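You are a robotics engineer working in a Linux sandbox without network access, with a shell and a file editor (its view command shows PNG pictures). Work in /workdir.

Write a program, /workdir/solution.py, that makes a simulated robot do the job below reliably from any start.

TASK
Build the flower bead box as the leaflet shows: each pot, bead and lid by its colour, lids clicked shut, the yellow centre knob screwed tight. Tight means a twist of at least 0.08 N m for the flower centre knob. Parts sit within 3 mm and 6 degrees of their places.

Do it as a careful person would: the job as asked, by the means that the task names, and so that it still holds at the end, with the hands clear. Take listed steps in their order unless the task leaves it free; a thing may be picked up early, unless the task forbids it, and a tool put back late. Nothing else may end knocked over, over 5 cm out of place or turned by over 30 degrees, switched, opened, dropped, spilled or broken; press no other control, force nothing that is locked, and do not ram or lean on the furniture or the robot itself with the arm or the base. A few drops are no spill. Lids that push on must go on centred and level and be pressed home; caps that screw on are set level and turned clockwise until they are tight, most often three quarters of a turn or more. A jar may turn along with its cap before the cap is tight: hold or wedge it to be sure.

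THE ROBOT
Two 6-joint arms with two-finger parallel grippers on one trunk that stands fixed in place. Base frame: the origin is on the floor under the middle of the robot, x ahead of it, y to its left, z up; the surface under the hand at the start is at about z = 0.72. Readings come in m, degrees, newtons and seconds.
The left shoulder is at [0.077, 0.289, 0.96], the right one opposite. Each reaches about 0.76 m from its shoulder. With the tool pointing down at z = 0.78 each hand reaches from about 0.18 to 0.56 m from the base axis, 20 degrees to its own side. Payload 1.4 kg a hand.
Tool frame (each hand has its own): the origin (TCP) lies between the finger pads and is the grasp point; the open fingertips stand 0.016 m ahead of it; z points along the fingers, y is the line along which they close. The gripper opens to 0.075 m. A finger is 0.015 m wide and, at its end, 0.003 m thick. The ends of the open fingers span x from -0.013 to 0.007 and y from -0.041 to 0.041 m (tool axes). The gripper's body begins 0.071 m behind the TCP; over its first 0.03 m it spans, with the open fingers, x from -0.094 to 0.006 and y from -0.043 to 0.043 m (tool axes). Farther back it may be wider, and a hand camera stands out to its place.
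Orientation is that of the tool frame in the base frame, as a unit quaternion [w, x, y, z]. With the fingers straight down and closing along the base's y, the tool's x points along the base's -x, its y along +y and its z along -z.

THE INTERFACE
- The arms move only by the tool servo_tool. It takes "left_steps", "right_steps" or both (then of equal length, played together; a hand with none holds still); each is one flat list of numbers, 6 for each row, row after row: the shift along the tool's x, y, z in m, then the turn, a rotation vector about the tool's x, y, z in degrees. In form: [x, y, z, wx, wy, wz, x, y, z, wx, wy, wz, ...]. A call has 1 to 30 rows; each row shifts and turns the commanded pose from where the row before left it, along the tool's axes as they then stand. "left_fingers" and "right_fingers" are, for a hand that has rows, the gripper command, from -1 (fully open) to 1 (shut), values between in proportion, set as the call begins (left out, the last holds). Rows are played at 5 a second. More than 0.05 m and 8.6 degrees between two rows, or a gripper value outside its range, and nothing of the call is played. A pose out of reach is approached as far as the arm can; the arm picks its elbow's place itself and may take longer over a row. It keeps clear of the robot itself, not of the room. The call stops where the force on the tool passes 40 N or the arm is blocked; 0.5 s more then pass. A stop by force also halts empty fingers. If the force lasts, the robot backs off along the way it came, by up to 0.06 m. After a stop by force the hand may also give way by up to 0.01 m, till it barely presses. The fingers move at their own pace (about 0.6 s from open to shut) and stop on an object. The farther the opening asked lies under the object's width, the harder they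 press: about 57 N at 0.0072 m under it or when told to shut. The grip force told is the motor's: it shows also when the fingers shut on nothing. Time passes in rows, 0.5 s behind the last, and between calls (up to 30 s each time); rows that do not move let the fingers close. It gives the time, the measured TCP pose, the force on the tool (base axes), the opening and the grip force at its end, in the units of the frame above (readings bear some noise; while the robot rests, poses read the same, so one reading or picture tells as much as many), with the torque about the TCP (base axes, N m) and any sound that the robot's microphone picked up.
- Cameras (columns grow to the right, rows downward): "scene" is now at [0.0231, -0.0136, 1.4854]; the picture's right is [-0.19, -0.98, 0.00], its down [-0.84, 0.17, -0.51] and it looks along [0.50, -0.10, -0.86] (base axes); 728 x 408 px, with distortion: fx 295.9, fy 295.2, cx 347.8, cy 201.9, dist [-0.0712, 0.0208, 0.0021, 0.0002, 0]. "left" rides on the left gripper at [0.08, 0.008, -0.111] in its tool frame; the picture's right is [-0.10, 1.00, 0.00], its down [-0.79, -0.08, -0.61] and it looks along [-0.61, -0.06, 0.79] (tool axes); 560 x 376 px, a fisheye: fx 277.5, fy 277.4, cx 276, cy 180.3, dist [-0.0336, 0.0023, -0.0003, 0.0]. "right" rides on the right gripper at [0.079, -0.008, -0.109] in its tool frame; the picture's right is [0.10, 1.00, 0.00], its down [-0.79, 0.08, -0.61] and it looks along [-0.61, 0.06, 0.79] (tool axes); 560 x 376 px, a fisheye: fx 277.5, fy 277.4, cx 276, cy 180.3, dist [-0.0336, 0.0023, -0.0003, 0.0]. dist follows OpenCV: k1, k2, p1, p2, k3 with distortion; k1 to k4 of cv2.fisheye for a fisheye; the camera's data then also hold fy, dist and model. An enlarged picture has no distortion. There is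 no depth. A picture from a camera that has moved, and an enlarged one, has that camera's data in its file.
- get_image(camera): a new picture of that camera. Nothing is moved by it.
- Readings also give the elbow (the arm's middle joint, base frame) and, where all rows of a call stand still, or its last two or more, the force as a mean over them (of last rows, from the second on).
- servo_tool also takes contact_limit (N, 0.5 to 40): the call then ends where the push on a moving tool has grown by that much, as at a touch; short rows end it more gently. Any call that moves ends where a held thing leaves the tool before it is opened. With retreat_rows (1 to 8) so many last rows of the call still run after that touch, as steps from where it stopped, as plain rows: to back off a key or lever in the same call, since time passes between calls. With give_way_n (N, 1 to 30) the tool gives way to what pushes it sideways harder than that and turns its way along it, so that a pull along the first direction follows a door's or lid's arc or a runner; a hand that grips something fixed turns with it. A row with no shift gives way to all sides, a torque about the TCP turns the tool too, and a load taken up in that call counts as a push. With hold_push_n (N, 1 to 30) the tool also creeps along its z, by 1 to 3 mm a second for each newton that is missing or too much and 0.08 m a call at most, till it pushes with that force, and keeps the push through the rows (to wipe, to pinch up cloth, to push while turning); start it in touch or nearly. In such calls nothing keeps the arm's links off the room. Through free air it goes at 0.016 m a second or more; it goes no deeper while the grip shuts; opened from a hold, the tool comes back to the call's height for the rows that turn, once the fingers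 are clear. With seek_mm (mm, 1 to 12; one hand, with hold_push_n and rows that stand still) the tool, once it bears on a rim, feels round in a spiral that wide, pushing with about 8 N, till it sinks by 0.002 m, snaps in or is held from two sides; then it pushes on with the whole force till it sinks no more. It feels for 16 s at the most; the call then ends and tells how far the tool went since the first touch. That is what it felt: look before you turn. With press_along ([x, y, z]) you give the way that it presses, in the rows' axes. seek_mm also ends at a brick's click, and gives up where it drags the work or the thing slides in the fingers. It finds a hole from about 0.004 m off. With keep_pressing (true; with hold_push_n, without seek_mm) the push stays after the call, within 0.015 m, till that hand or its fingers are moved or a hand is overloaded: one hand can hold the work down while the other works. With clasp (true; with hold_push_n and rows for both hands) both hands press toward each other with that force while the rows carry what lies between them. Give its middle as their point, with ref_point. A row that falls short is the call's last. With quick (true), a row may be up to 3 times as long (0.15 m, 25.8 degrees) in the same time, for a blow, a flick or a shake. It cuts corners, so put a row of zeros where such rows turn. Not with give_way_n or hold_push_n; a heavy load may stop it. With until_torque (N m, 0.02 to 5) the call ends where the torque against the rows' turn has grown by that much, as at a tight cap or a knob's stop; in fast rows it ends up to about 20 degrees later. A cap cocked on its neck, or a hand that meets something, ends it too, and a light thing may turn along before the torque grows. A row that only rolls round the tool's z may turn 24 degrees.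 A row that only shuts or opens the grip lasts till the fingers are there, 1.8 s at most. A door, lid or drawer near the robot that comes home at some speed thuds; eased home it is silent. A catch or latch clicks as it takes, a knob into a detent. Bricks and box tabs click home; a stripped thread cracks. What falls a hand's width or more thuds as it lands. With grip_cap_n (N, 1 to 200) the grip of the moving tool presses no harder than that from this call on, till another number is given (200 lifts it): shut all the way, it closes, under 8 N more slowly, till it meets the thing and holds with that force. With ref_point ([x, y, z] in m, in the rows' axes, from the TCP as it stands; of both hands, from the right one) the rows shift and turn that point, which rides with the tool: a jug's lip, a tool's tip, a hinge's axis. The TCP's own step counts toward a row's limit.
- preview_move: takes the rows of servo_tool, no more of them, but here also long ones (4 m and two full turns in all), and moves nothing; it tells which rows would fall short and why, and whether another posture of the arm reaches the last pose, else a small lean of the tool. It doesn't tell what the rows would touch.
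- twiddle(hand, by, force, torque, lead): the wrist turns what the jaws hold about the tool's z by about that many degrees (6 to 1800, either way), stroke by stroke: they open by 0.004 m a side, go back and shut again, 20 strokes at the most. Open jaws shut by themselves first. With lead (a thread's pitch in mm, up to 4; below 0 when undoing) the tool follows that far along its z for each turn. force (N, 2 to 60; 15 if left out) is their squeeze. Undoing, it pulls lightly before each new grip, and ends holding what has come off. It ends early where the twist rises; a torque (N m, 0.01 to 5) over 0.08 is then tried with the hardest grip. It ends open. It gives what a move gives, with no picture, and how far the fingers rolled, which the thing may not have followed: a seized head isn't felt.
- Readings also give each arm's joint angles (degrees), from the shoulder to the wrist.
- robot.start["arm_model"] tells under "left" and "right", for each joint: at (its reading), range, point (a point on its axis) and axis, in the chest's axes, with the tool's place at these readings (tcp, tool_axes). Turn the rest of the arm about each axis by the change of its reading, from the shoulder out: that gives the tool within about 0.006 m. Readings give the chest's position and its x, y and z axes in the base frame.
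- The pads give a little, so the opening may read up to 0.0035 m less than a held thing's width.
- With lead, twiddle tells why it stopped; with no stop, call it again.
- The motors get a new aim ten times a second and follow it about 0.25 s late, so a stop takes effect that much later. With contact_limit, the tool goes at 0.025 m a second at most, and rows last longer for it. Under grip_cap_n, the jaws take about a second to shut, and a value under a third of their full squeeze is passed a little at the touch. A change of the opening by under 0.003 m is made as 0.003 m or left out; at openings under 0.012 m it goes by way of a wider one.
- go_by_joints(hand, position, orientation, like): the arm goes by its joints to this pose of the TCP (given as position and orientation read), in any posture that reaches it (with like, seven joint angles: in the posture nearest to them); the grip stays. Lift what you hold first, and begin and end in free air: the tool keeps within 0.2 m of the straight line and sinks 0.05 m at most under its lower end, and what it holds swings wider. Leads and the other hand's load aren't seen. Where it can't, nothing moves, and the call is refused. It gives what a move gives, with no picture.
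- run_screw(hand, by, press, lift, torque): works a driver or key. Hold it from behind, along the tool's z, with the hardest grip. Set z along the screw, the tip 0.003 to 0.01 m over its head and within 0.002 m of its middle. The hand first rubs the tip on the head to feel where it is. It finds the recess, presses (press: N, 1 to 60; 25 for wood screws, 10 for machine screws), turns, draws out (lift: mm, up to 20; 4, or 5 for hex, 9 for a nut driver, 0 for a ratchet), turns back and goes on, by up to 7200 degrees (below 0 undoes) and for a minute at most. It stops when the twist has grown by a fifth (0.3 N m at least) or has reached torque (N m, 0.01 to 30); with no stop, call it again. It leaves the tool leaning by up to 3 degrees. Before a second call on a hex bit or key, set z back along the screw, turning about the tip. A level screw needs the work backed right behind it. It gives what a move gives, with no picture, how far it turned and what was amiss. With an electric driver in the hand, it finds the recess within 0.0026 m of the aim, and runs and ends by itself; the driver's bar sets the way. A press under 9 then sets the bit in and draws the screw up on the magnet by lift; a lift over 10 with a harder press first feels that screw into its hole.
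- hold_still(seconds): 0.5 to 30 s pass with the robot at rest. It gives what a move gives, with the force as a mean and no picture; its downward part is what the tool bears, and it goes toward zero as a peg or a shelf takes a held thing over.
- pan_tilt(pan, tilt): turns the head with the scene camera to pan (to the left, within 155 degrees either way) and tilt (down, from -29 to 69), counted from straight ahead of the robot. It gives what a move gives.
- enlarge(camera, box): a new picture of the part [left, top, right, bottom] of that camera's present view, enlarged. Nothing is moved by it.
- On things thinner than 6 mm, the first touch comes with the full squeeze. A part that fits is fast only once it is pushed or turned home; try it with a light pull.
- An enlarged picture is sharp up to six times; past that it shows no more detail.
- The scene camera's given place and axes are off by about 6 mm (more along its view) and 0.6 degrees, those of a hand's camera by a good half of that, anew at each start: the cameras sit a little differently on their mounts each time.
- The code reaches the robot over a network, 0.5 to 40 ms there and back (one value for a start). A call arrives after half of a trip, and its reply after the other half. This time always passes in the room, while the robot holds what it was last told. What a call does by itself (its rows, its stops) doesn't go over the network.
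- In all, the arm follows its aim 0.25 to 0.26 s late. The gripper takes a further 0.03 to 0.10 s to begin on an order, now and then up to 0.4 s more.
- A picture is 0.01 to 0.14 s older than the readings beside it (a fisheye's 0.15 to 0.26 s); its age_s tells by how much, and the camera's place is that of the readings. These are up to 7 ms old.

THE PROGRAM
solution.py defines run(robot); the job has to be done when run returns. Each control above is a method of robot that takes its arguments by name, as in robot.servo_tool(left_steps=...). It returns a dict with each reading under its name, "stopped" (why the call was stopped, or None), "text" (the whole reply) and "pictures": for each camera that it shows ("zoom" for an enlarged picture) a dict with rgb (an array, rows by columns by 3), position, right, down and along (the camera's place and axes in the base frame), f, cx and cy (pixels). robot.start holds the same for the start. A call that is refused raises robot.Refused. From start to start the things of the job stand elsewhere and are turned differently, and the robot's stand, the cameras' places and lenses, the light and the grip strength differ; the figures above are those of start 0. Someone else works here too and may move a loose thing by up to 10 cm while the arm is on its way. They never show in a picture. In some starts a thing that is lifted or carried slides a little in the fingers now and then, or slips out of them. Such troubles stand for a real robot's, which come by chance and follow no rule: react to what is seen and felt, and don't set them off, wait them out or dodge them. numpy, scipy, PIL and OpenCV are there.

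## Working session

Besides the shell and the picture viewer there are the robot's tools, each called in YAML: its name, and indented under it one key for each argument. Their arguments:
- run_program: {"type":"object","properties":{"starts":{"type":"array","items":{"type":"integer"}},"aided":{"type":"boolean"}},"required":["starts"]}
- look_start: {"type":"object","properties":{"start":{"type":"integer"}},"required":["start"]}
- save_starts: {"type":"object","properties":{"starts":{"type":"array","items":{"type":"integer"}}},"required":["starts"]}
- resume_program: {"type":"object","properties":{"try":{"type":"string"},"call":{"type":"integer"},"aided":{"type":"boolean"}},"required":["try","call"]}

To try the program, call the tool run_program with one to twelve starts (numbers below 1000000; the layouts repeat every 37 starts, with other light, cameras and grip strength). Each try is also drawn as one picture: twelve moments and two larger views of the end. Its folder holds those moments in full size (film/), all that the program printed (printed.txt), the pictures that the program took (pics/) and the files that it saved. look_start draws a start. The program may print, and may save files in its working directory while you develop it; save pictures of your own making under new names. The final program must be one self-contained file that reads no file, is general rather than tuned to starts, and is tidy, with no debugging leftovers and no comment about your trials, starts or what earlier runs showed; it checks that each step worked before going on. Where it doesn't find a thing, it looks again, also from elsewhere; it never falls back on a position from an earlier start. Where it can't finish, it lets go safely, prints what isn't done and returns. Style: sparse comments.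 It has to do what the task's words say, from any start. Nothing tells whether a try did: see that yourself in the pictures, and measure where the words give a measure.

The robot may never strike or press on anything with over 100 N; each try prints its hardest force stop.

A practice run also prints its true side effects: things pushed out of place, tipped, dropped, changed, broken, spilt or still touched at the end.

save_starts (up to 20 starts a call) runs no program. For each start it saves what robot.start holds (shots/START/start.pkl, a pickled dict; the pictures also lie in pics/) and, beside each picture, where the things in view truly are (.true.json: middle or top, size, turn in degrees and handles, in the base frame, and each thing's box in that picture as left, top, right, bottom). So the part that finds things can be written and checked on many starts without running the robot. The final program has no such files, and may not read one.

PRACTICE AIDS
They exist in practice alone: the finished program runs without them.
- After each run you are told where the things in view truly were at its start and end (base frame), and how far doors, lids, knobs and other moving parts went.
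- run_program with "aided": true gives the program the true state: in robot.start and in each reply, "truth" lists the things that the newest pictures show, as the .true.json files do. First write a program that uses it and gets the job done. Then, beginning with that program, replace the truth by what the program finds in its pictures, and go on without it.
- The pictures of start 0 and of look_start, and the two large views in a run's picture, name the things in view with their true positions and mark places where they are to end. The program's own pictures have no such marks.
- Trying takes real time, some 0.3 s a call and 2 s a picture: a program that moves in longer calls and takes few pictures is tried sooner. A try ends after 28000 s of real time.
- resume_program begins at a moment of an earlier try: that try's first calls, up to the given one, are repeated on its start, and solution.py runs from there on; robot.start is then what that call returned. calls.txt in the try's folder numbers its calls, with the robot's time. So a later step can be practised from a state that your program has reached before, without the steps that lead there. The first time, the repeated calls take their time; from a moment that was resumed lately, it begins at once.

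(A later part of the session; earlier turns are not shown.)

```bash
cd /workdir && ls && wc -l src/*.py && cat build.py && cat drv3.py && cat src/10_geom.py src/20_shapes.py
```

```text
build.py
cal.py
cal_008_start1.pkl
cal_008_start18.pkl
dbg.py
dev
drv1.py
drv2.py
drv3.py
drv4.py
drv5.py
drv6.py
geo.py
geo2.py
geo3.py
lg.sh
lib.py
m.png
m1.png
m2.png
m3.png
mont.py
pics
pl1.py
plot.py
rect.py
runs
shots
solution.py
src
src_021
start0
stats.py
summ.py
summ2.py
t1.py
t10.py
t11.py
t12.py
t13.py
t14.py
t15.py
t2.py
t3.py
t4.py
t5.py
t6.py
t7.py
t8.py
t9.py
tau.py
tau2.py
vw.py
  125 src/10_geom.py
  122 src/20_shapes.py
  207 src/30_picture.py
  301 src/40_arm.py
  185 src/50_scene.py
  149 src/60_plan.py
  275 src/70_job.py
  319 src/80_steps.py
 1683 total
import glob,sys
src='\n\n'.join(open(f).read() for f in sorted(glob.glob('/workdir/src/*.py')))
if len(sys.argv)>1 and sys.argv[1]=='final':
    src=''.join(l for l in src.splitlines(True) if not l.rstrip().endswith('#D'))
else:
    src+='\n\n'+open('/workdir/dbg.py').read()+(open(sys.argv[1]).read() if len(sys.argv)>1 else '')
open('/workdir/solution.py','w').write(src); compile(src,'s','exec'); print(len(src.splitlines()),'lines')

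RESUME = None
STRIP = True
T0 = time.time()
def strip_test(job):
    log('STRIP TEST')
    centre = origin(job.foot.pose @ HOME["knob"])
    arm = min(job.arms, key=lambda arm: apart(origin(arm.pose), centre))
    first, last = job.plan.sweep(arm, centre)
    yaw = job.regrip(arm, first)
    for k in range(22):
        arm.follow(job.arc(arm, yaw - 4 * k, yaw - 4 * k - 4), 0.038, push=14)
        arm.play([arm.aim] * 4)
        log("  strip", arm.q[5].round(1), (arm.aim - arm.q)[5].round(2), arm.reply[arm.hand + "_moment"][2], arm.reply[arm.hand + "_wrist_force"])
    arm.play([arm.q] * 2, 52 * MM)
    arm.move(raised(arm.pose, 0.03), 0.01)
    job.gauge(arm)
def run(robot):
    robot = Counted(robot)
    job = restore(robot, RESUME) if RESUME else Job(robot)
    try:
        job.build()
        print("The box is built.")
        if STRIP and int(origin(job.foot.pose)[1] * 1e6) % 2: strip_test(job)
    except (Trouble, robot.Refused) as trouble:
        print("Stopped: %s. Not done: %s." % (trouble, job.undone()[:1]))
    except Exception:
        print(traceback.format_exc()[-900:]); log(traceback.format_exc())
    finally:
        log('END real', round(time.time() - T0), 'cpu', round(time.process_time()))
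        job.let_go()
"""Builds the flower bead box: foot, five pots, five beads, five lids and the centre knob.

Lengths are in metres and angles in degrees. Poses are 4x4 matrices. The scene camera gives the
layout; the hand cameras calibrate the arms and guide every grasp and insertion.
"""
import collections
import functools
import itertools
import re

import cv2
import numpy as np
from scipy.optimize import least_squares
from scipy.spatial import ConvexHull
from scipy.spatial.transform import Rotation

MM = 0.001
TABLE = 0.72
MAT = TABLE + 6 * MM
COLOURS = ("red", "purple", "blue", "teal", "orange")  # anticlockwise round the foot
UP = np.array([0.0, 0.0, 1.0])


class Trouble(Exception):
    """A step did not go as planned."""


# ---------------------------------------------------------------- geometry

def unit(v):
    return v / (np.linalg.norm(v, axis=-1, keepdims=True) + 1e-12)


def wrap(angle):
    return (angle + 180) % 360 - 180


def shift(x=0.0, y=0.0, z=0.0):
    xyz = np.stack(np.broadcast_arrays(x, y, z), -1)
    T = np.tile(np.eye(4), xyz.shape[:-1] + (1, 1))
    T[..., :3, 3] = xyz
    return T


def turn(axis, angle):
    a = np.radians(angle)
    i, j = {"x": (1, 2), "y": (2, 0), "z": (0, 1)}[axis]
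    T = np.tile(np.eye(4), np.shape(a) + (1, 1))
    T[..., i, i] = T[..., j, j] = np.cos(a)
    T[..., j, i] = np.sin(a)
    T[..., i, j] = -np.sin(a)
    return T


def spin(vector):
    T = np.eye(4)
    T[:3, :3] = cv2.Rodrigues(np.radians(np.asarray(vector, float)))[0]
    return T


def rotvec(T):
    return Rotation.from_matrix(T[..., :3, :3]).as_rotvec(degrees=True)


def inv(T):
    return np.linalg.inv(T)


def apply(T, points):
    return np.asarray(points) @ np.swapaxes(T[..., :3, :3], -1, -2) + (
        T[..., :3, 3] if T.ndim == 2 else T[..., None, :3, 3])


def origin(T):
    return T[..., :3, 3]


def placed(T, position):
    T = T.copy()
    T[..., :3, 3] = position
    return T


def yaw_of(T):
    return np.degrees(np.arctan2(T[..., 1, 0], T[..., 0, 0]))


def tilt_of(T):
    return np.degrees(np.arccos(np.clip(T[..., 2, 2], -1, 1)))


def level(T):
    return shift(*origin(T)) @ turn("z", yaw_of(T))


def raised(T, height):
    return shift(z=height) @ T


def apart(a, b):
    return np.linalg.norm(np.asarray(a)[..., :2] - np.asarray(b)[..., :2], axis=-1)


def circle(radius, n=32):
    a = np.arange(n) * 2 * np.pi / n
    return np.c_[np.cos(a), np.sin(a)] * np.reshape(radius, (-1, 1))


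def normals(outline):
    d = unit(np.roll(outline, -1, 0) - outline)
    return np.c_[d[:, 1], -d[:, 0]]


def grow(outline, by):
    n = normals(outline)
    m = np.roll(n, 1, 0)
    return outline + by * (n + m) / (1 + (n * m).sum(1))[:, None]


def lift(outline, *heights):
    return np.vstack([np.c_[outline, np.full(len(outline), z)] for z in heights])


def planes(points):
    return np.unique(ConvexHull(points).equations.round(7), axis=0)
# ---------------------------------------------------------------- shapes

def line(points, step, closed=False, outward=None):
    """Edge samples: place, direction, and the normal of a face that must be in view (or zero)."""
    rows = []
    ends = np.roll(points, -1, 0) if closed else points[1:]
    for i, (a, b) in enumerate(zip(points, ends)):
        n = max(1, int(round(np.linalg.norm(b - a) / step)))
        face = np.zeros(3) if outward is None else outward[i]
        rows += [np.r_[a + (b - a) * (k + 0.5) / n, unit(b - a), face] for k in range(n)]
    return np.array(rows)


def ring(outline, z, side=0, step=2 * MM):
    """A level edge; side 1 where its wall faces the eye, -1 where it faces away, 0 all round."""
    return line(lift(outline, z), step, True, side * lift(normals(outline), 0))


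def moved(E, T):
    return np.c_[apply(T, E[:, :3]), E[:, 3:6] @ T[:3, :3].T, E[:, 6:9] @ T[:3, :3].T]


class Shape:
    def __init__(self, edges, bodies=(), hides=None, skin=None):
        self.fixed, self.skin = np.vstack(edges), skin  # skin: points that show the part's colour
        self.bodies = [planes(b) for b in bodies]
        self.corners = np.vstack(bodies) if bodies else None
        self.solids = self.bodies if hides is None else [planes(b) for b in hides]

    def edges(self, eye):
        return self.fixed

    def solids_at(self, T):
        return [s @ inv(T) for s in self.solids]

    def distance(self, T, points):
        local = apply(inv(T), points.reshape(-1, 3))
        near = np.min([(local @ b[:, :3].T + b[:, 3]).max(1) for b in self.bodies], 0)
        return near.reshape(points.shape[:-1])


class Bead(Shape):
    """A barrel: its outline moves with the eye. The origin is its middle."""

    def __init__(self, waist=9.63 * MM, flat=6.18 * MM, half=8.24 * MM, mouth=3.54 * MM):
        self.ends = [line(lift(circle(r, 24), half), 1, True) for r in (flat, mouth)]
        self.ends.append(line(lift(circle(flat, 24), -half), 1, True, lift(normals(circle(1, 24)), -0.8)))
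        body = np.vstack([lift(circle(flat, 12), half, -half), lift(circle(waist, 12), half / 3, -half / 3)])
        super().__init__(self.ends, [body], [], lift(circle(4.5 * MM, 12), 0, half / 2))
        self.half = half
        self.radii = np.array([waist, waist, half / np.sqrt(1 - (flat / waist) ** 2)])

    def edges(self, eye):
        e = eye / self.radii
        u = unit(np.cross(e, [0.3, 0.9, 0.1]))
        basis = np.array([u, np.cross(unit(e), u)]) * np.sqrt(1 - 1 / (e @ e))
        rim = (circle(1, 48) @ basis + e / (e @ e)) * self.radii
        E = np.c_[rim, unit(np.roll(rim, -1, 0) - np.roll(rim, 1, 0)), np.zeros((48, 3))]
        ends = self.fixed if abs(eye[2]) > 2 * self.half else np.vstack([self.ends[2], moved(self.ends[2], turn("x", 180))])
        return np.vstack([moved(ends, turn("x", 180 * (eye[2] < 0))), E[np.abs(rim[:, 2]) < 0.95 * self.half]])


ARC = np.radians(np.arange(-6, 7) * 21)
PETAL = np.vstack([np.c_[np.cos(ARC), np.sin(ARC)] * 23, [[-35, 5], [-35, -5]]]) * MM
SEATS = {c: turn("z", 72 * i) @ shift(59 * MM, 0, 11 * MM) for i, c in enumerate(COLOURS)}


def make_pot(height=24 * MM, wall=3.08 * MM):
    edges = [ring(PETAL, height), ring(grow(PETAL, -wall), height), ring(PETAL, 1 * MM, 1)]
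    return Shape(edges, [lift(PETAL, 0, height)], skin=lift(grow(PETAL, -2 * wall), height, height / 2))


def make_lid(top=7.5 * MM, under=6.4 * MM, gem=23 * MM, table=4.46 * MM):
    edges = [ring(PETAL, top, -1), ring(PETAL, under, 1), ring(circle(table, 8), gem, step=1 * MM)]
    stone = np.vstack([lift(circle(7.5 * MM, 8), top, 19 * MM), lift(circle(table, 8), gem)])
    return Shape(edges, [lift(PETAL, 0, top), stone], skin=lift(grow(PETAL, -4 * MM), top))


def make_knob(flange=27.8 * MM, thick=2.85 * MM, top=18 * MM, grip=15 * MM, wave=0.8 * MM):
    lobes = circle(grip + wave * np.cos(np.arange(80) * np.pi / 4), 80)
    edges = [ring(circle(flange), thick), ring(circle(flange), 0, 1), ring(lobes, top)]
    return Shape(edges, [lift(circle(flange, 16), 0, thick), lift(circle(grip + wave, 16), thick, top)],
                 [lift(circle(grip, 16), thick, top)], lift(circle(grip, 16), thick, top))


def make_foot():
    lobe = np.vstack([ring(circle(33.1 * MM), 9 * MM, step=3 * MM), ring(circle(33.1 * MM), 2 * MM, 1, 3 * MM)])
    seat = np.vstack([ring(circle(11.9 * MM, 24), 11 * MM), lobe[lobe[:, 0] > -3 * MM],
                      ring(grow(PETAL, 3.4 * MM), 16.9 * MM, step=4 * MM),
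                      ring(grow(PETAL, 1.85 * MM), 17.35 * MM, step=4 * MM)])
    spots = [T @ shift(z=-11 * MM) for T in SEATS.values()]
    edges = [moved(seat, T) for T in spots] + [ring(circle(12 * MM), 39.6 * MM), ring(circle(3 * MM, 16), 49.7 * MM)]
    post = [lift(circle(12 * MM, 16), 0, 39.6 * MM), lift(circle(4 * MM, 8), 39.6 * MM, 49.7 * MM)]
    return Shape(edges, post + [apply(T, lift(circle(33 * MM, 12), 0, 17 * MM)) for T in spots], post,
                 lift(circle(9 * MM, 12), 20 * MM, 30 * MM))


def make_fingertips(gap):
    lines = (((4, 0, 16), (-4, 0, 16), 1), ((-8, 0, 12), (-20, 0, -3), 2),
             ((7, 3.54, 12), (7, 6.38, -4), 1.4), ((7, 1.7, 16.1), (7, 2.7, 16.1), 0.25))
    return Shape([line((np.array([a, b]) * MM + [0, gap / 2, 0]) * [1, side, 1], step * MM)
                  for a, b, step in lines for side in (1, -1)])


def finger(gap, side):
    """Points on one finger, in the tool frame, from its tip to its base."""
    points = []
    for s in (0, 3, 7, 12, 18, 26, 36, 48, 62, 77):
        for k in np.linspace(0, 1, 3 + s // 10):
            x = 7 - k * (11 + min(s, 4) + 0.8 * s)
            points += [(x, y, 16 - s) for y in (0, 3 + s * (0.2 + 0.22 * k * min(s / 40, 1)))]
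    return (np.array(points) * MM + [0, gap / 2, 0]) * [1, side, 1]


def hand_points(gap):
    body = itertools.product((-96, -44, 6), (-68, 0, 68), (-71, -100))
    camera = itertools.product((62, 100), (-18, 18), (-98, -140))
    motor = lift(circle(38, 8) + [-44, 0], -130, -170, -210)
    return np.vstack([finger(gap, 1), finger(gap, -1), np.vstack([*body, *camera, motor]) * MM])


SHAPES = {"pot": make_pot(), "lid": make_lid(), "bead": Bead(), "knob": make_knob(), "foot": make_foot()}
```

```bash
cd /workdir && cat src/30_picture.py src/40_arm.py
```

```text
# ---------------------------------------------------------------- pictures

HUES = {  # hue from, hue to, least saturation
    "red": (347, 368, 0.5), "orange": (11, 35, 0.55), "yellow": (41, 58, 0.55), "teal": (166, 190, 0.45),
    "blue": (210, 234, 0.5), "purple": (241, 268, 0.28), "pink": (308, 343, 0.17), "mat": (150, 190, 0.2),
}


class Picture:
    def __init__(self, data, white=None):
        self.rgb = np.ascontiguousarray(data["rgb"])
        u, _, v = np.linalg.svd(np.array([data["right"], data["down"], data["along"]]).T)
        self.pose = shift(*data["position"])
        self.pose[:3, :3] = u @ v
        self.f = np.array([data["f"], data.get("fy", data["f"])])
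        self.centre = np.array([data["cx"], data["cy"]])
        self.size = np.array(self.rgb.shape[1::-1])
        self.model, self.k = data.get("model"), data.get("dist")
        self.smooth = cv2.GaussianBlur(self.rgb.astype(np.float32), (0, 0), 0.9)
        self.white = self.grey() if white is None else white
        self.blockers = []
        self.slopes = {}

    def grey(self):
        px = self.smooth.reshape(-1, 3)
        top = px.max(1)
        px = px[(top - px.min(1) < 0.22 * top) & (top < 250)]
        return np.median(px[px.mean(1) > 0.7 * np.percentile(px.mean(1), 90)], 0)

    @property
    def eye(self):
        return origin(self.pose)

    def pixel(self, X):
        k = self.k
        if self.model == "fisheye":
            r = np.hypot(X[..., 0], X[..., 1]) + 1e-12
            a = np.arctan2(r, X[..., 2])
            u = X[..., :2] * (a * np.polyval([k[3], k[2], k[1], k[0], 1], a * a) / r)[..., None]
        else:
            u = X[..., :2] / np.maximum(X[..., 2:], 1e-3)
            if self.model == "radial":
                x, y = u[..., 0], u[..., 1]
                r2 = x * x + y * y
                g = np.polyval([k[4], k[1], k[0], 1], r2)
                u = np.stack([x * g + 2 * k[2] * x * y + k[3] * (r2 + 2 * x * x),
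                              y * g + k[2] * (r2 + 2 * y * y) + 2 * k[3] * x * y], -1)
        return u * self.f + self.centre

    def project(self, points):
        return self.pixel((np.asarray(points, float) - self.eye) @ self.pose[:3, :3])

    def ground(self, uv, z):
        """Where the ray through a pixel meets the height z."""
        X = np.r_[(np.asarray(uv) - self.centre) / self.f, 1.0]
        for _ in range(40):
            X[:2] += (uv - self.pixel(X)) / self.f
        d = self.pose[:3, :3] @ X
        return self.eye + d * (z - self.eye[2]) / min(d[2], -1e-3)

    def slide(self, T, point, normal, share=1.0):
        """Moves a pose along the line of sight onto a plane: a small thing's size tells its distance poorly."""
        ray = origin(T) - self.eye
        step = ray * ((point - origin(T)) @ normal) / (ray @ normal)
        return shift(*step * share) @ T if np.linalg.norm(step) < 9 * MM else T

    def scale(self, point):
        """Metres per pixel at a point."""
        return np.linalg.norm(point - self.eye) / self.f[0]

    def inside(self, uv, margin=4):
        return ((uv >= margin) & (uv < self.size - margin)).all(-1)

    def mask(self, colour):
        if not hasattr(self, "hsv"):
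            self.hsv = cv2.cvtColor((self.smooth / self.white).astype(np.float32), cv2.COLOR_RGB2HSV)
        low, high, saturation = HUES[colour]
        h, s, v = np.moveaxis(self.hsv, -1, 0)
        found = ((h - low) % 360 < high - low) & (s > saturation) & (v > 0.08)
        return cv2.morphologyEx(found.astype(np.uint8), cv2.MORPH_OPEN, np.ones((3, 3), np.uint8))

    def blobs(self, colour, z):
        """(place, area, cut by the picture's edge) for each patch of a colour, holes filled."""
        found = []
        for contour in cv2.findContours(self.mask(colour), cv2.RETR_EXTERNAL, cv2.CHAIN_APPROX_NONE)[0]:
            m = cv2.moments(contour)
            if m["m00"] > 12:
                p = self.ground(np.array([m["m10"], m["m01"]]) / m["m00"], z)
                area = (m["m00"] + len(contour) / 2) * self.scale(p) ** 2
                found.append((p, area, not self.inside(contour[:, 0], 2).all()))
        return found

    def sample(self, image, uv):
        flat = uv.reshape(len(uv), -1, 2).astype(np.float32)
        values = cv2.remap(image, flat[..., 0], flat[..., 1], cv2.INTER_LINEAR, borderMode=cv2.BORDER_REPLICATE)
        return values.reshape(*uv.shape[:-1], -1)

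    def share(self, colour, points):
        """The share of these points that shows the colour."""
        uv = self.project(points)
        uv = uv[self.inside(uv) & ~self.hidden(points)]
        return self.sample(self.mask(colour), uv).mean() if len(uv) else 0.0

    def hidden(self, points, more=()):
        out = np.zeros(len(points), bool)
        for solid in [*self.blockers, *more]:
            a = points @ solid[:, :3].T + solid[:, 3] + 0.2 * MM
            b = solid[:, :3] @ self.eye + solid[:, 3] + 0.2 * MM
            t = a / np.where(np.abs(a - b) < 1e-12, 1e-12, a - b)
            enter = np.where(a > 0, np.where(b > 0, 2, t), 0).max(1)
            out |= enter < np.where((a <= 0) & (b > 0), t, 1).min(1)
        return out

    def edges(self, shape, T):
        """The shape's edge samples that this picture can show."""
        eye = apply(inv(T), self.eye)
        E = shape.edges(eye)
        facing = (unit(eye - E[:, :3]) * E[:, 6:9]).sum(1)
        E = E[facing > -1e-9]
        P = apply(T, E[:, :3])
        return E[self.inside(self.project(P)) & ~self.hidden(P, shape.solids_at(T))]

    def trace(self, E, T):
        P = apply(T, E[:, :3])
        uv = self.project(P)
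        return uv, unit(self.project(P + 1e-4 * E[:, 3:6] @ T[:3, :3].T) - uv)

    def match(self, shape, poses, reach, cell=0.6 * MM):
        """Slides each pose across the picture; gives (score, pose), the best first."""
        step = max(1, int(round(cell / self.scale(origin(poses[0])))))
        if step not in self.slopes:
            small = cv2.resize(self.smooth, None, fx=1 / step, fy=1 / step, interpolation=cv2.INTER_AREA)
            small = cv2.GaussianBlur(small, (0, 0), 0.6) if step > 1 else small
            gx, gy = cv2.Sobel(small, -1, 1, 0) / 8, cv2.Sobel(small, -1, 0, 1) / 8
            g = np.stack([np.linalg.norm(gx * np.cos(a) + gy * np.sin(a), axis=2)
                          for a in np.arange(12) * np.pi / 12])
            g /= g + 5
            self.slopes[step] = g - 0.8 * g.mean(0)
        k = max(1, int(reach / self.scale(origin(poses[0])) / step))
        windows = np.lib.stride_tricks.sliding_window_view(
            np.pad(self.slopes[step], ((0, 0), (k, k + 1), (k, k + 1))), (2 * k + 1, 2 * k + 1), (1, 2))
        found = []
        for T in poses:
            E = self.edges(shape, T)
            if len(E) < 12:
                continue
            uv, along = self.trace(E, T)
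            way = np.round(np.arctan2(-along[:, 0], along[:, 1]) / np.pi * 12).astype(int) % 12
            i, j = np.round((uv + 0.5) / step - 0.5).astype(int).T
            score = windows[way, j, i].sum(0) / len(E) ** 0.7
            v, u = np.unravel_index(score.argmax(), score.shape)
            depth = (origin(T) - self.eye) @ self.pose[:3, 2]
            move = self.pose[:3, :2] @ (np.array([u - k, v - k]) * step / self.f) * depth
            found.append((score.max(), shift(*move) @ T))
        return sorted(found, key=lambda item: -item[0])

    def fit(self, shape, T, reach=1.5 * MM, slack=(0.02, 0.02, 0.02, 10, 10, 10), about=None):
        """Pulls the shape's edges onto the picture's; gives the pose and the share of edges found."""
        about = T if about is None else about
        stiff = 1 / np.r_[slack[:3], np.radians(slack[3:])] ** 2
        first = max(reach / self.scale(origin(T)), 2)
        for sigma in np.geomspace(first, 1, int(np.log(first) / 0.45) + 2):
            E = self.edges(shape, T)
            if len(E) < 12:
                return T, 0.0
            uv, along = self.trace(E, T)
            across = np.c_[along[:, 1], -along[:, 0]]
            s = np.arange(-int(2.5 * sigma + 3), int(2.5 * sigma + 3) + 1)
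            grid = (uv[:, None, None] + s[:, None, None] * across[:, None, None]
                    + np.linspace(-2.5, 2.5, 5)[:, None] * along[:, None, None])
            profile = self.sample(self.smooth, grid).mean(2)
            g = np.linalg.norm(profile[:, 2:] - profile[:, :-2], axis=2) / 2
            a, b, c = g[:, :-2], g[:, 1:-1], g[:, 2:]
            strength = np.where((b >= a) & (b > c), b * b / (b * b + 6), 0)
            peaks = s[2:-2] + np.clip(0.5 * (a - c) / np.minimum(a - 2 * b + c, -1e-6), -1, 1)
            peaks += (uv * across).sum(1)[:, None]
            for _ in range(3):
                P = apply(T, E[:, :3])
                now = self.project(P)
                miss = peaks - (now * across).sum(1)[:, None]
                best = np.arange(len(E)), (strength * np.exp(-0.5 * (miss / sigma) ** 2)).argmax(1)
                miss = miss[best]
                weight = strength[best] / (1 + (1.5 * miss / sigma) ** 2) ** 2 / (2 * sigma) ** 2
                G = np.stack([((self.project(P + 1e-5 * d) - now) * across).sum(1) * 1e5 for d in np.eye(3)], 1)
                J = np.c_[G, np.cross(P - origin(T), G)]
                back = np.r_[origin(about) - origin(T), np.radians(rotvec(about @ inv(T)))]
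                d = np.linalg.solve((J.T * weight) @ J + np.diag(stiff), J.T @ (weight * miss) + stiff * back)
                T = placed(spin(np.degrees(d[3:])) @ T, origin(T) + d[:3])
        self.last = (E, now + miss[:, None] * across, across, weight)  #D
        return T, np.mean((np.abs(miss) < 1.5) & (strength[best] > 0.2))

    def locate(self, shape, T, reach=3 * MM, depth=0.01, yaws=(0,), tilt=0, slack=None, poses=None):
        """Searches round a pose: sideways by reach, along the view by the share depth."""
        size = np.ptp(shape.fixed[:, :3], axis=0).max()
        scales = 1 + np.linspace(-depth, depth, 1 + 2 * int(round(depth * size / (3 * MM) + 0.3 * (depth > 0))))
        tilts = [spin([a, b, 0]) for a, b in itertools.product({-tilt, 0, tilt}, repeat=2)]
        poses = [t @ T @ turn("z", a) for a in yaws for t in tilts] if poses is None else poses
        poses = [placed(P, self.eye + (origin(T) - self.eye) * s) for P in poses for s in scales]
        cell = np.clip(size / 100, 0.35 * MM, 1.1 * MM)
        slack = (0.02, 0.02, 0.02, 10, 10, 10) if slack is None else slack
        best = T, 0.0
        for _, guess in self.match(shape, poses, reach, cell)[:max(3, 1800 // len(shape.fixed))] + [(0, T)]:
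            found = self.fit(shape, guess, 2 * cell, slack, placed(guess, origin(T)))
            best = max(best, found, key=lambda item: item[1])
            if best[1] > 0.9:
                break
        return best
# ---------------------------------------------------------------- one arm

JOINTS = [0, 1, 3, 4, 5, 6]
OPEN = 75 * MM
DOWN = turn("y", 180)
PLATE = (0.163, 0.88)  # the robot's own mounting plate: front edge and top
TIP = np.array([0, 0, 10 * MM])
STIFFNESS = np.array([80, 80, 80, 20, 9, 9])  # of the joints, in N m per radian


def tool(position, yaw, lean=0.0):
    """The tool pointing down, its camera on the near side at yaw 0; a lean points it ahead."""
    return shift(*position) @ turn("z", yaw) @ turn("y", -np.asarray(lean)) @ DOWN


class Arm:
    def __init__(self, robot, hand):
        self.robot, self.hand = robot, hand
        self.side = 1 if hand == "left" else -1
        model = robot.start["arm_model"][hand]
        at, limits, point, axis = (np.array(model[k])[JOINTS] for k in ("at", "range", "point", "axis"))
        chest = np.array(robot.start["chest position"])[2] * UP
        self.low, self.high = limits.T
        self.base = np.r_[point[0, :2], point[1, 2]] + chest
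        self.offset = apart(point[1], point[0])
        upper, fore = point[2] - point[1], point[3] - point[2]
        self.links = np.linalg.norm([upper, fore, np.cross(point[4] - point[3], axis[4])], axis=1)
        self.bend = at[2] - np.degrees(np.arccos(unit(upper) @ unit(fore)))
        self.reach = np.zeros(3)
        self.reach = apply(inv(self.forward(at)), np.array(model["tcp"]) + chest)
        self.aim = at
        self.error = np.zeros(12)  # joint zeros, base shift, camera tilt
        self.lens_shift = np.zeros(3)
        self.sightings = []
        self.stick = np.tile([0.45, 1.5, 1.0, 0.85, 0.85, 0.7], (2, 1))  # friction, in degrees of aim
        self.snaps = 0
        self.read(robot.start)
        self.lens = Picture(robot.start["pictures"][hand])
        self.lens_mount = inv(self.reading) @ self.lens.pose
        self.white = self.lens.white
        self.load = None  # the part in the fingers, and how it is held:
        self.held = self.grip = self.stance = self.width = self.spare = None

    # ---- kinematics

    def forward(self, q):
        q = np.moveaxis(np.asarray(q, float), -1, 0)
        (a, b, c), s = self.links, self.side
        return (shift(*self.base) @ turn("z", -s * q[0]) @ shift(self.offset) @ turn("y", q[1]) @ shift(z=a)
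                @ turn("y", q[2] - self.bend) @ shift(z=b) @ turn("y", q[3] + self.bend) @ shift(z=c)
                @ turn("x", s * (90 - q[4])) @ turn("z", -s * q[5]) @ shift(*self.reach))

    def backward(self, T):
        """Joint angles for tool poses; NaN where they are out of reach."""
        a, b, c = self.links
        wrist = origin(T @ shift(*-self.reach)) - self.base
        azimuth = np.degrees(np.arctan2(wrist[..., 1], wrist[..., 0]))
        R = turn("z", -azimuth) @ T
        pitch = np.arctan2(R[..., 0, 2], R[..., 2, 2]) % (2 * np.pi)
        r = np.hypot(wrist[..., 0], wrist[..., 1]) - self.offset - c * np.sin(pitch)
        z = wrist[..., 2] - c * np.cos(pitch)
        cosine = (r * r + z * z - a * a - b * b) / (2 * a * b)
        elbow = np.arccos(np.where(np.abs(cosine) < 1, cosine, np.nan))
        q2 = np.degrees(np.arctan2(r, z) - np.arctan2(b * np.sin(elbow), a + b * np.cos(elbow)))
        q3 = np.degrees(elbow) + self.bend
        q5 = 90 + self.side * np.degrees(np.arcsin(np.clip(R[..., 1, 2], -1, 1)))
        q6 = self.side * np.degrees(np.arctan2(-R[..., 1, 0], R[..., 1, 1]))
        return np.stack([-self.side * azimuth, q2, q3, np.degrees(pitch) - q2 - q3, q5, q6], -1)

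    def true(self, q, error=None):
        error = self.error if error is None else error
        return shift(*error[6:9] * MM) @ self.forward(q + error[:6])

    def joints(self, T):
        return self.backward(shift(*-self.error[6:9] * MM) @ T) - self.error[:6]

    def room(self, q):
        """Degrees to the nearest joint limit or to a straight elbow."""
        low = np.maximum(self.low, [-180, -180, self.bend + 12, -180, -180, -180])
        return np.nan_to_num(np.minimum(q - low, self.high - q).min(-1), nan=-90)

    @property
    def pose(self):
        return self.true(self.q)

    def read(self, reply):
        """Takes a reply in; the pose reading refines the coarser joint readings."""
        self.reply = reply
        self.gap = reply[self.hand + "_finger_gap"]
        self.snaps += bool(re.search(r"heard:.*(snap|click)", reply["text"]))
        w, x, y, z = reply[self.hand + "_orientation"]
        T = shift(*reply[self.hand + "_position"])
        T[:3, :3] = Rotation.from_quat([x, y, z, w]).as_matrix()
        q = np.array(reply[self.hand + "_joint angles"])[JOINTS]
        near = self.forward(q + np.vstack([np.zeros(6), np.eye(6) * 0.01]))
        e = np.c_[(origin(T) - origin(near)) / 6e-5, rotvec(T @ inv(near)) / 0.04]
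        J = (e[0] - e[1:]).T / 0.01
        self.q = q + np.linalg.solve(J.T @ J + np.eye(6) / 0.03 ** 2, J.T @ e[0])
        self.reading = placed(self.forward(self.q), origin(T))

    # ---- camera

    def lens_fix(self, error=None):
        error = self.error if error is None else error
        return shift(*TIP) @ spin(error[9:]) @ shift(*(self.lens_shift - TIP))

    def look(self, centre=None, radius=0.0):
        """A picture from the hand, enlarged round a point if one is given, in calibrated coordinates."""
        if centre is None:
            data = self.robot.get_image(camera=self.hand)["pictures"][self.hand]
        else:
            self.lens.pose = self.pose @ self.lens_fix() @ self.lens_mount
            uv = np.clip(self.lens.project(centre), 12, self.lens.size - 13)
            half = np.minimum(max(radius / self.lens.scale(centre), 45), np.minimum(uv, self.lens.size - 1 - uv))
            box = [int(v) for v in (*(uv - half), *(uv + half))]
            data = self.robot.enlarge(camera=self.hand, box=box)["pictures"]["zoom"]
        picture = Picture(data, self.white)
        log("    drift", ((picture.eye - origin(self.reading @ self.lens_mount)) * 1e3).round(2))  #D
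        picture.pose = self.pose @ self.lens_fix() @ inv(self.reading) @ picture.pose
        body = np.array(list(itertools.product((-94, 6), (-48, 48), (-64, -100)))) * MM
        near, far = (finger(self.gap, s) for s in (1, -1))
        picture.blockers = [planes(p) @ inv(self.pose) for p in (near, far, body)]
        keep_picture(self, data, picture)  #D
        return picture

    def find_fingertips(self):
        """Measures where the camera sits on the hand."""
        picture = self.look(apply(self.pose, TIP), 52 * MM)
        picture.blockers = []
        shape = make_fingertips(self.gap)
        T, quality = picture.locate(shape, self.pose, 14 * MM, 0.12, slack=(0.03, 0.03, 0.03, 0.2, 0.2, 0.2))
        log("fingertips", self.hand, quality, apply(inv(self.pose) @ T, TIP) - TIP)  #D
        if quality > 0.8:
            self.lens_shift -= apply(inv(self.pose) @ T, TIP) - TIP
        return quality > 0.8

    def sighting(self, T):
        return self.q, inv(self.pose @ self.lens_fix()) @ T

    def learn(self, sightings, height, mark, surveyed, spread):
        """Calibrates on a thing seen standing level; gives its last pose in the new calibration."""
        self.sightings += [(*sighting, height, mark, surveyed, spread) for sighting in sightings]
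        q, X, height, marks, surveyed, spread = (np.array(column) for column in zip(*self.sightings))
        same = (marks[:, None] == marks) / spread ** 2
        same /= same.sum(1, keepdims=True)
        first = same.argmax(1)

        def misfit(error):
            P = self.true(q, error) @ self.lens_fix(error) @ X
            xy = origin(P)[:, :2]
            yaw = wrap(yaw_of(P) - yaw_of(P[first]))
            rows = np.c_[(xy - same @ xy) / (0.8 * MM), (origin(P)[:, 2] - height) / (0.8 * MM),
                         np.degrees(P[:, :2, 2]) / 0.2, (yaw - same @ yaw) / 0.25] / spread[:, None]
            anchor = np.nan_to_num(same @ xy - surveyed) / (3 * MM) * np.sqrt(same.diagonal())[:, None]
            return np.r_[rows.ravel(), anchor.ravel(), error / ([2] * 3 + [3] * 3 + [10, 10, 3] + [0.4] * 3)]

        result = least_squares(misfit, self.error, loss="soft_l1", f_scale=2, max_nfev=30)
        self.error = result.x
        log("  learn", self.hand, len(q), self.error.round(1), "last", result.fun[6 * len(q) - 6:6 * len(q)].round(1))  #D
        return self.true(q[-1]) @ self.lens_fix() @ X[-1]

    # ---- motion

    def rows(self, aims):
        rows = []
        for aim in aims:
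            aim = np.clip(aim, self.low + 0.5, self.high - 0.5)
            step = inv(self.forward(self.aim)) @ self.forward(aim)
            n = int(max(np.linalg.norm(origin(step)) / 0.045, np.linalg.norm(rotvec(step)) / 8)) + 1
            poses = self.forward(np.linspace(self.aim, aim, n + 1))
            steps = inv(poses[:-1]) @ poses[1:]
            rows += np.c_[origin(steps), rotvec(steps)].tolist()
            self.aim = aim
        return rows

    def play(self, aims, gap=None, **options):
        if self.aim is None:
            raise Trouble("the %s arm was stopped" % self.hand)
        rows = self.rows(aims)
        if gap is not None:
            options[self.hand + "_fingers"] = float(np.clip(1 - 2 * gap / OPEN, -1, 1))
        for i in range(0, len(rows), 30):
            self.read(self.robot.servo_tool(**{self.hand + "_steps": sum(rows[i:i + 30], [])}, **options))
            note_reply(self)  #D
            if self.reply["stopped"]:
                self.aim = None
                raise Trouble(self.reply["stopped"])
            if "out of reach" in self.reply["text"] and (not self.anchor() or i + 30 < len(rows)):
                raise Trouble("the %s arm fell short" % self.hand)

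    def anchor(self):
        """The robot's aim is unknown after a stop or a move that fell short: set it to where the arm is."""
        x, y, z, w = Rotation.from_matrix(self.reading[:3, :3]).as_quat()
        aim, self.aim = self.backward(self.reading), None
        try:
            self.read(self.robot.go_by_joints(hand=self.hand, position=origin(self.reading).tolist(),
                                              orientation=[w, x, y, z], like=self.reply[self.hand + "_joint angles"]))
        except self.robot.Refused as refusal:  #D
            log("REFUSED", refusal)  #D
            return False  #D
        except self.robot.Refused:
            return False
        self.aim = None if self.reply["stopped"] else aim
        return self.aim is not None

    def regain(self):
        for _ in range(4):
            if self.aim is None:
                rise = self.reading[:3, :3].T @ [0.002, 0, 0.012]
                self.read(self.robot.servo_tool(**{self.hand + "_steps": [*rise.tolist(), 0.0, 0.0, 0.0] * 4}))
                self.anchor()
        if self.aim is None:
            raise Trouble("the %s arm is stuck" % self.hand)

    def bearing(self, q, force):
        """What to add to the joints' aims so that the fingertips press straight down."""
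        z = apply(self.true(np.asarray(q)[..., None, :] + np.vstack([np.zeros(6), np.eye(6) * 0.01])), [TIP])[..., 0, 2]
        return np.degrees(force * (z[..., :1] - z[..., 1:]) / np.radians(0.01) / STIFFNESS)

    def follow(self, path, pace, gap=None, push=0.0):
        """Runs along joint angles, leading each joint by its friction."""
        if not np.isfinite(path).all():
            raise Trouble("out of reach")
        steps = inv(self.forward(path[:-1])) @ self.forward(path[1:])
        length = np.r_[0, np.cumsum(np.maximum(np.linalg.norm(origin(steps), axis=1),
                                               np.linalg.norm(rotvec(steps), axis=1) * 0.005) + 1e-9)]
        t = np.arange(int(length[-1] / pace) + (4 if length[-1] > 2 * pace else 2)) + 0.5
        at = np.r_[0, np.cumsum(np.minimum(np.minimum(t / 2.5, t[::-1] / 3.5), 1))]
        at *= length[-1] / at[-1]
        q = np.stack([np.interp(at, length, path[:, j]) for j in range(6)], 1)
        rate = np.diff(q, axis=0) / np.diff(at)[:, None] * min(length[-1], 0.03)
        lead = np.tanh(rate / 0.3) * 0.7 * np.where(rate > 0, self.stick[0], self.stick[1])
        q = q + self.bearing(q, push)
        self.play([*(q[1:] + lead), q[-1] + lead[-1], q[-1]], gap)

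    def straight(self, start, goal, n=12):
        t = np.linspace(0, 1, n)[:, None]
        poses = self.true(start + t * (self.joints(goal) - start))
        return self.joints(placed(poses, origin(poses[0]) + t * (origin(goal) - origin(poses[0]))))

    def move(self, goal, pace=0.015, gap=None):
        self.follow(self.straight(self.q, goal), pace, gap)

    def plate_room(self, q, gap):
        """How far the hand is from the mounting plate, both as it is and as the robot reads it."""
        points = np.concatenate([apply(T, hand_points(gap)) for T in (self.true(q), self.forward(q))], -2)
        return np.maximum(points[..., 0] - PLATE[0], points[..., 2] - PLATE[1]).min(-1)

    def travel(self, goal, floor, pace=0.035, gap=None):
        """Goes up to the height floor, across and down to the goal."""
        start, t = self.pose, np.linspace(0, 1, 30)[:, None]
        for height in floor + np.arange(0, 0.13, 0.02):
            a, b = (raised(T, max(height - T[2, 3], 0)) for T in (start, goal))
            across = self.joints(a) + t * (self.joints(b) - self.joints(a))
            poses = self.true(across)
            even = self.joints(raised(poses, a[2, 3] + t[:, 0] * (b[2, 3] - a[2, 3]) - poses[:, 2, 3]))
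            across = np.where((self.room(even) > 0)[:, None], even, across)
            if np.isfinite(across).all() and self.plate_room(across, max(self.gap, gap or 0)).min() > -2 * MM:
                path = np.vstack([self.straight(self.q, a), across, self.straight(across[-1], goal)])
                return self.follow(path, pace, gap)
        raise Trouble("no clear way for the %s arm" % self.hand)

    def nudge(self, change):
        """A short pulse past each joint's friction; the friction is learnt from the result."""
        before, moving = self.q, np.abs(change) > 0.035
        way = (change < 0).astype(int), np.arange(6)
        pulse = np.sign(change) * moving * (self.stick[way] + np.minimum(np.abs(change) * 1.3, np.abs(change) + 0.2))
        self.play([before + pulse, before + pulse, before + change * moving])
        got = (self.q - before) * np.sign(change)
        short = np.clip(0.6 * (np.abs(change) - got), -0.25, 0.2) + 0.04 * (got < 0.02)
        self.stick[way] = np.clip(self.stick[way] + moving * short, 0.1, 2.8)
        log("    nudge", change.round(2), (self.q - before).round(2))  #D

    def settle(self, goal, point=TIP, within=1.0 * MM, tilt=1.2, depth=None, tries=10):
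        """Brings a point of the tool to its goal, if it can with the joints that move most evenly."""
        scale = np.array([within, within, depth or within, tilt, tilt, tilt])
        for _ in range(tries + 1):
            near = self.true(self.q + np.vstack([np.zeros(6), np.eye(6) * 0.01]))
            e = np.c_[apply(goal, point) - apply(near, [point])[:, 0], rotvec(goal @ inv(near))] / scale
            worst = max(np.hypot(*e[0, :2]), np.hypot(*e[0, 3:5]), abs(e[0, 2]), abs(e[0, 5]))
            log("    settle", (e[0] * scale * [1e3, 1e3, 1e3, 1, 1, 1]).round(1))  #D
            if worst < 1 or _ == tries:
                return worst < 1
            weight = np.array([1, 1, 1, 0.15, 0.15, 0.5])
            J = (e[0] - e[1:]).T / 0.01
            for used in ([1, 3, 4, 5], [0, 1, 3, 4, 5], [1, 2, 3, 4, 5], [0, 1, 2, 3, 4, 5]):
                change = np.zeros(6)
                change[used] = np.linalg.lstsq(J[:, used] * weight[:, None], e[0] * weight, rcond=None)[0]
                if np.linalg.norm(e[0] - J @ change) < 0.75:
                    break
            self.nudge(change * min(1, 2.5 / np.abs(change).max()))

    def push(self, force):
        self.play([self.q + self.bearing(self.q, force)] * 3)

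    def set_gap(self, gap):
        order = {self.hand + "_steps": [0.0] * 6, self.hand + "_fingers": float(np.clip(1 - 2 * gap / OPEN, -1, 1))}
        self.read(self.robot.servo_tool(**order))

    def shut(self, force):
        self.play([self.aim] * 2, 0.0, grip_cap_n=force)
```

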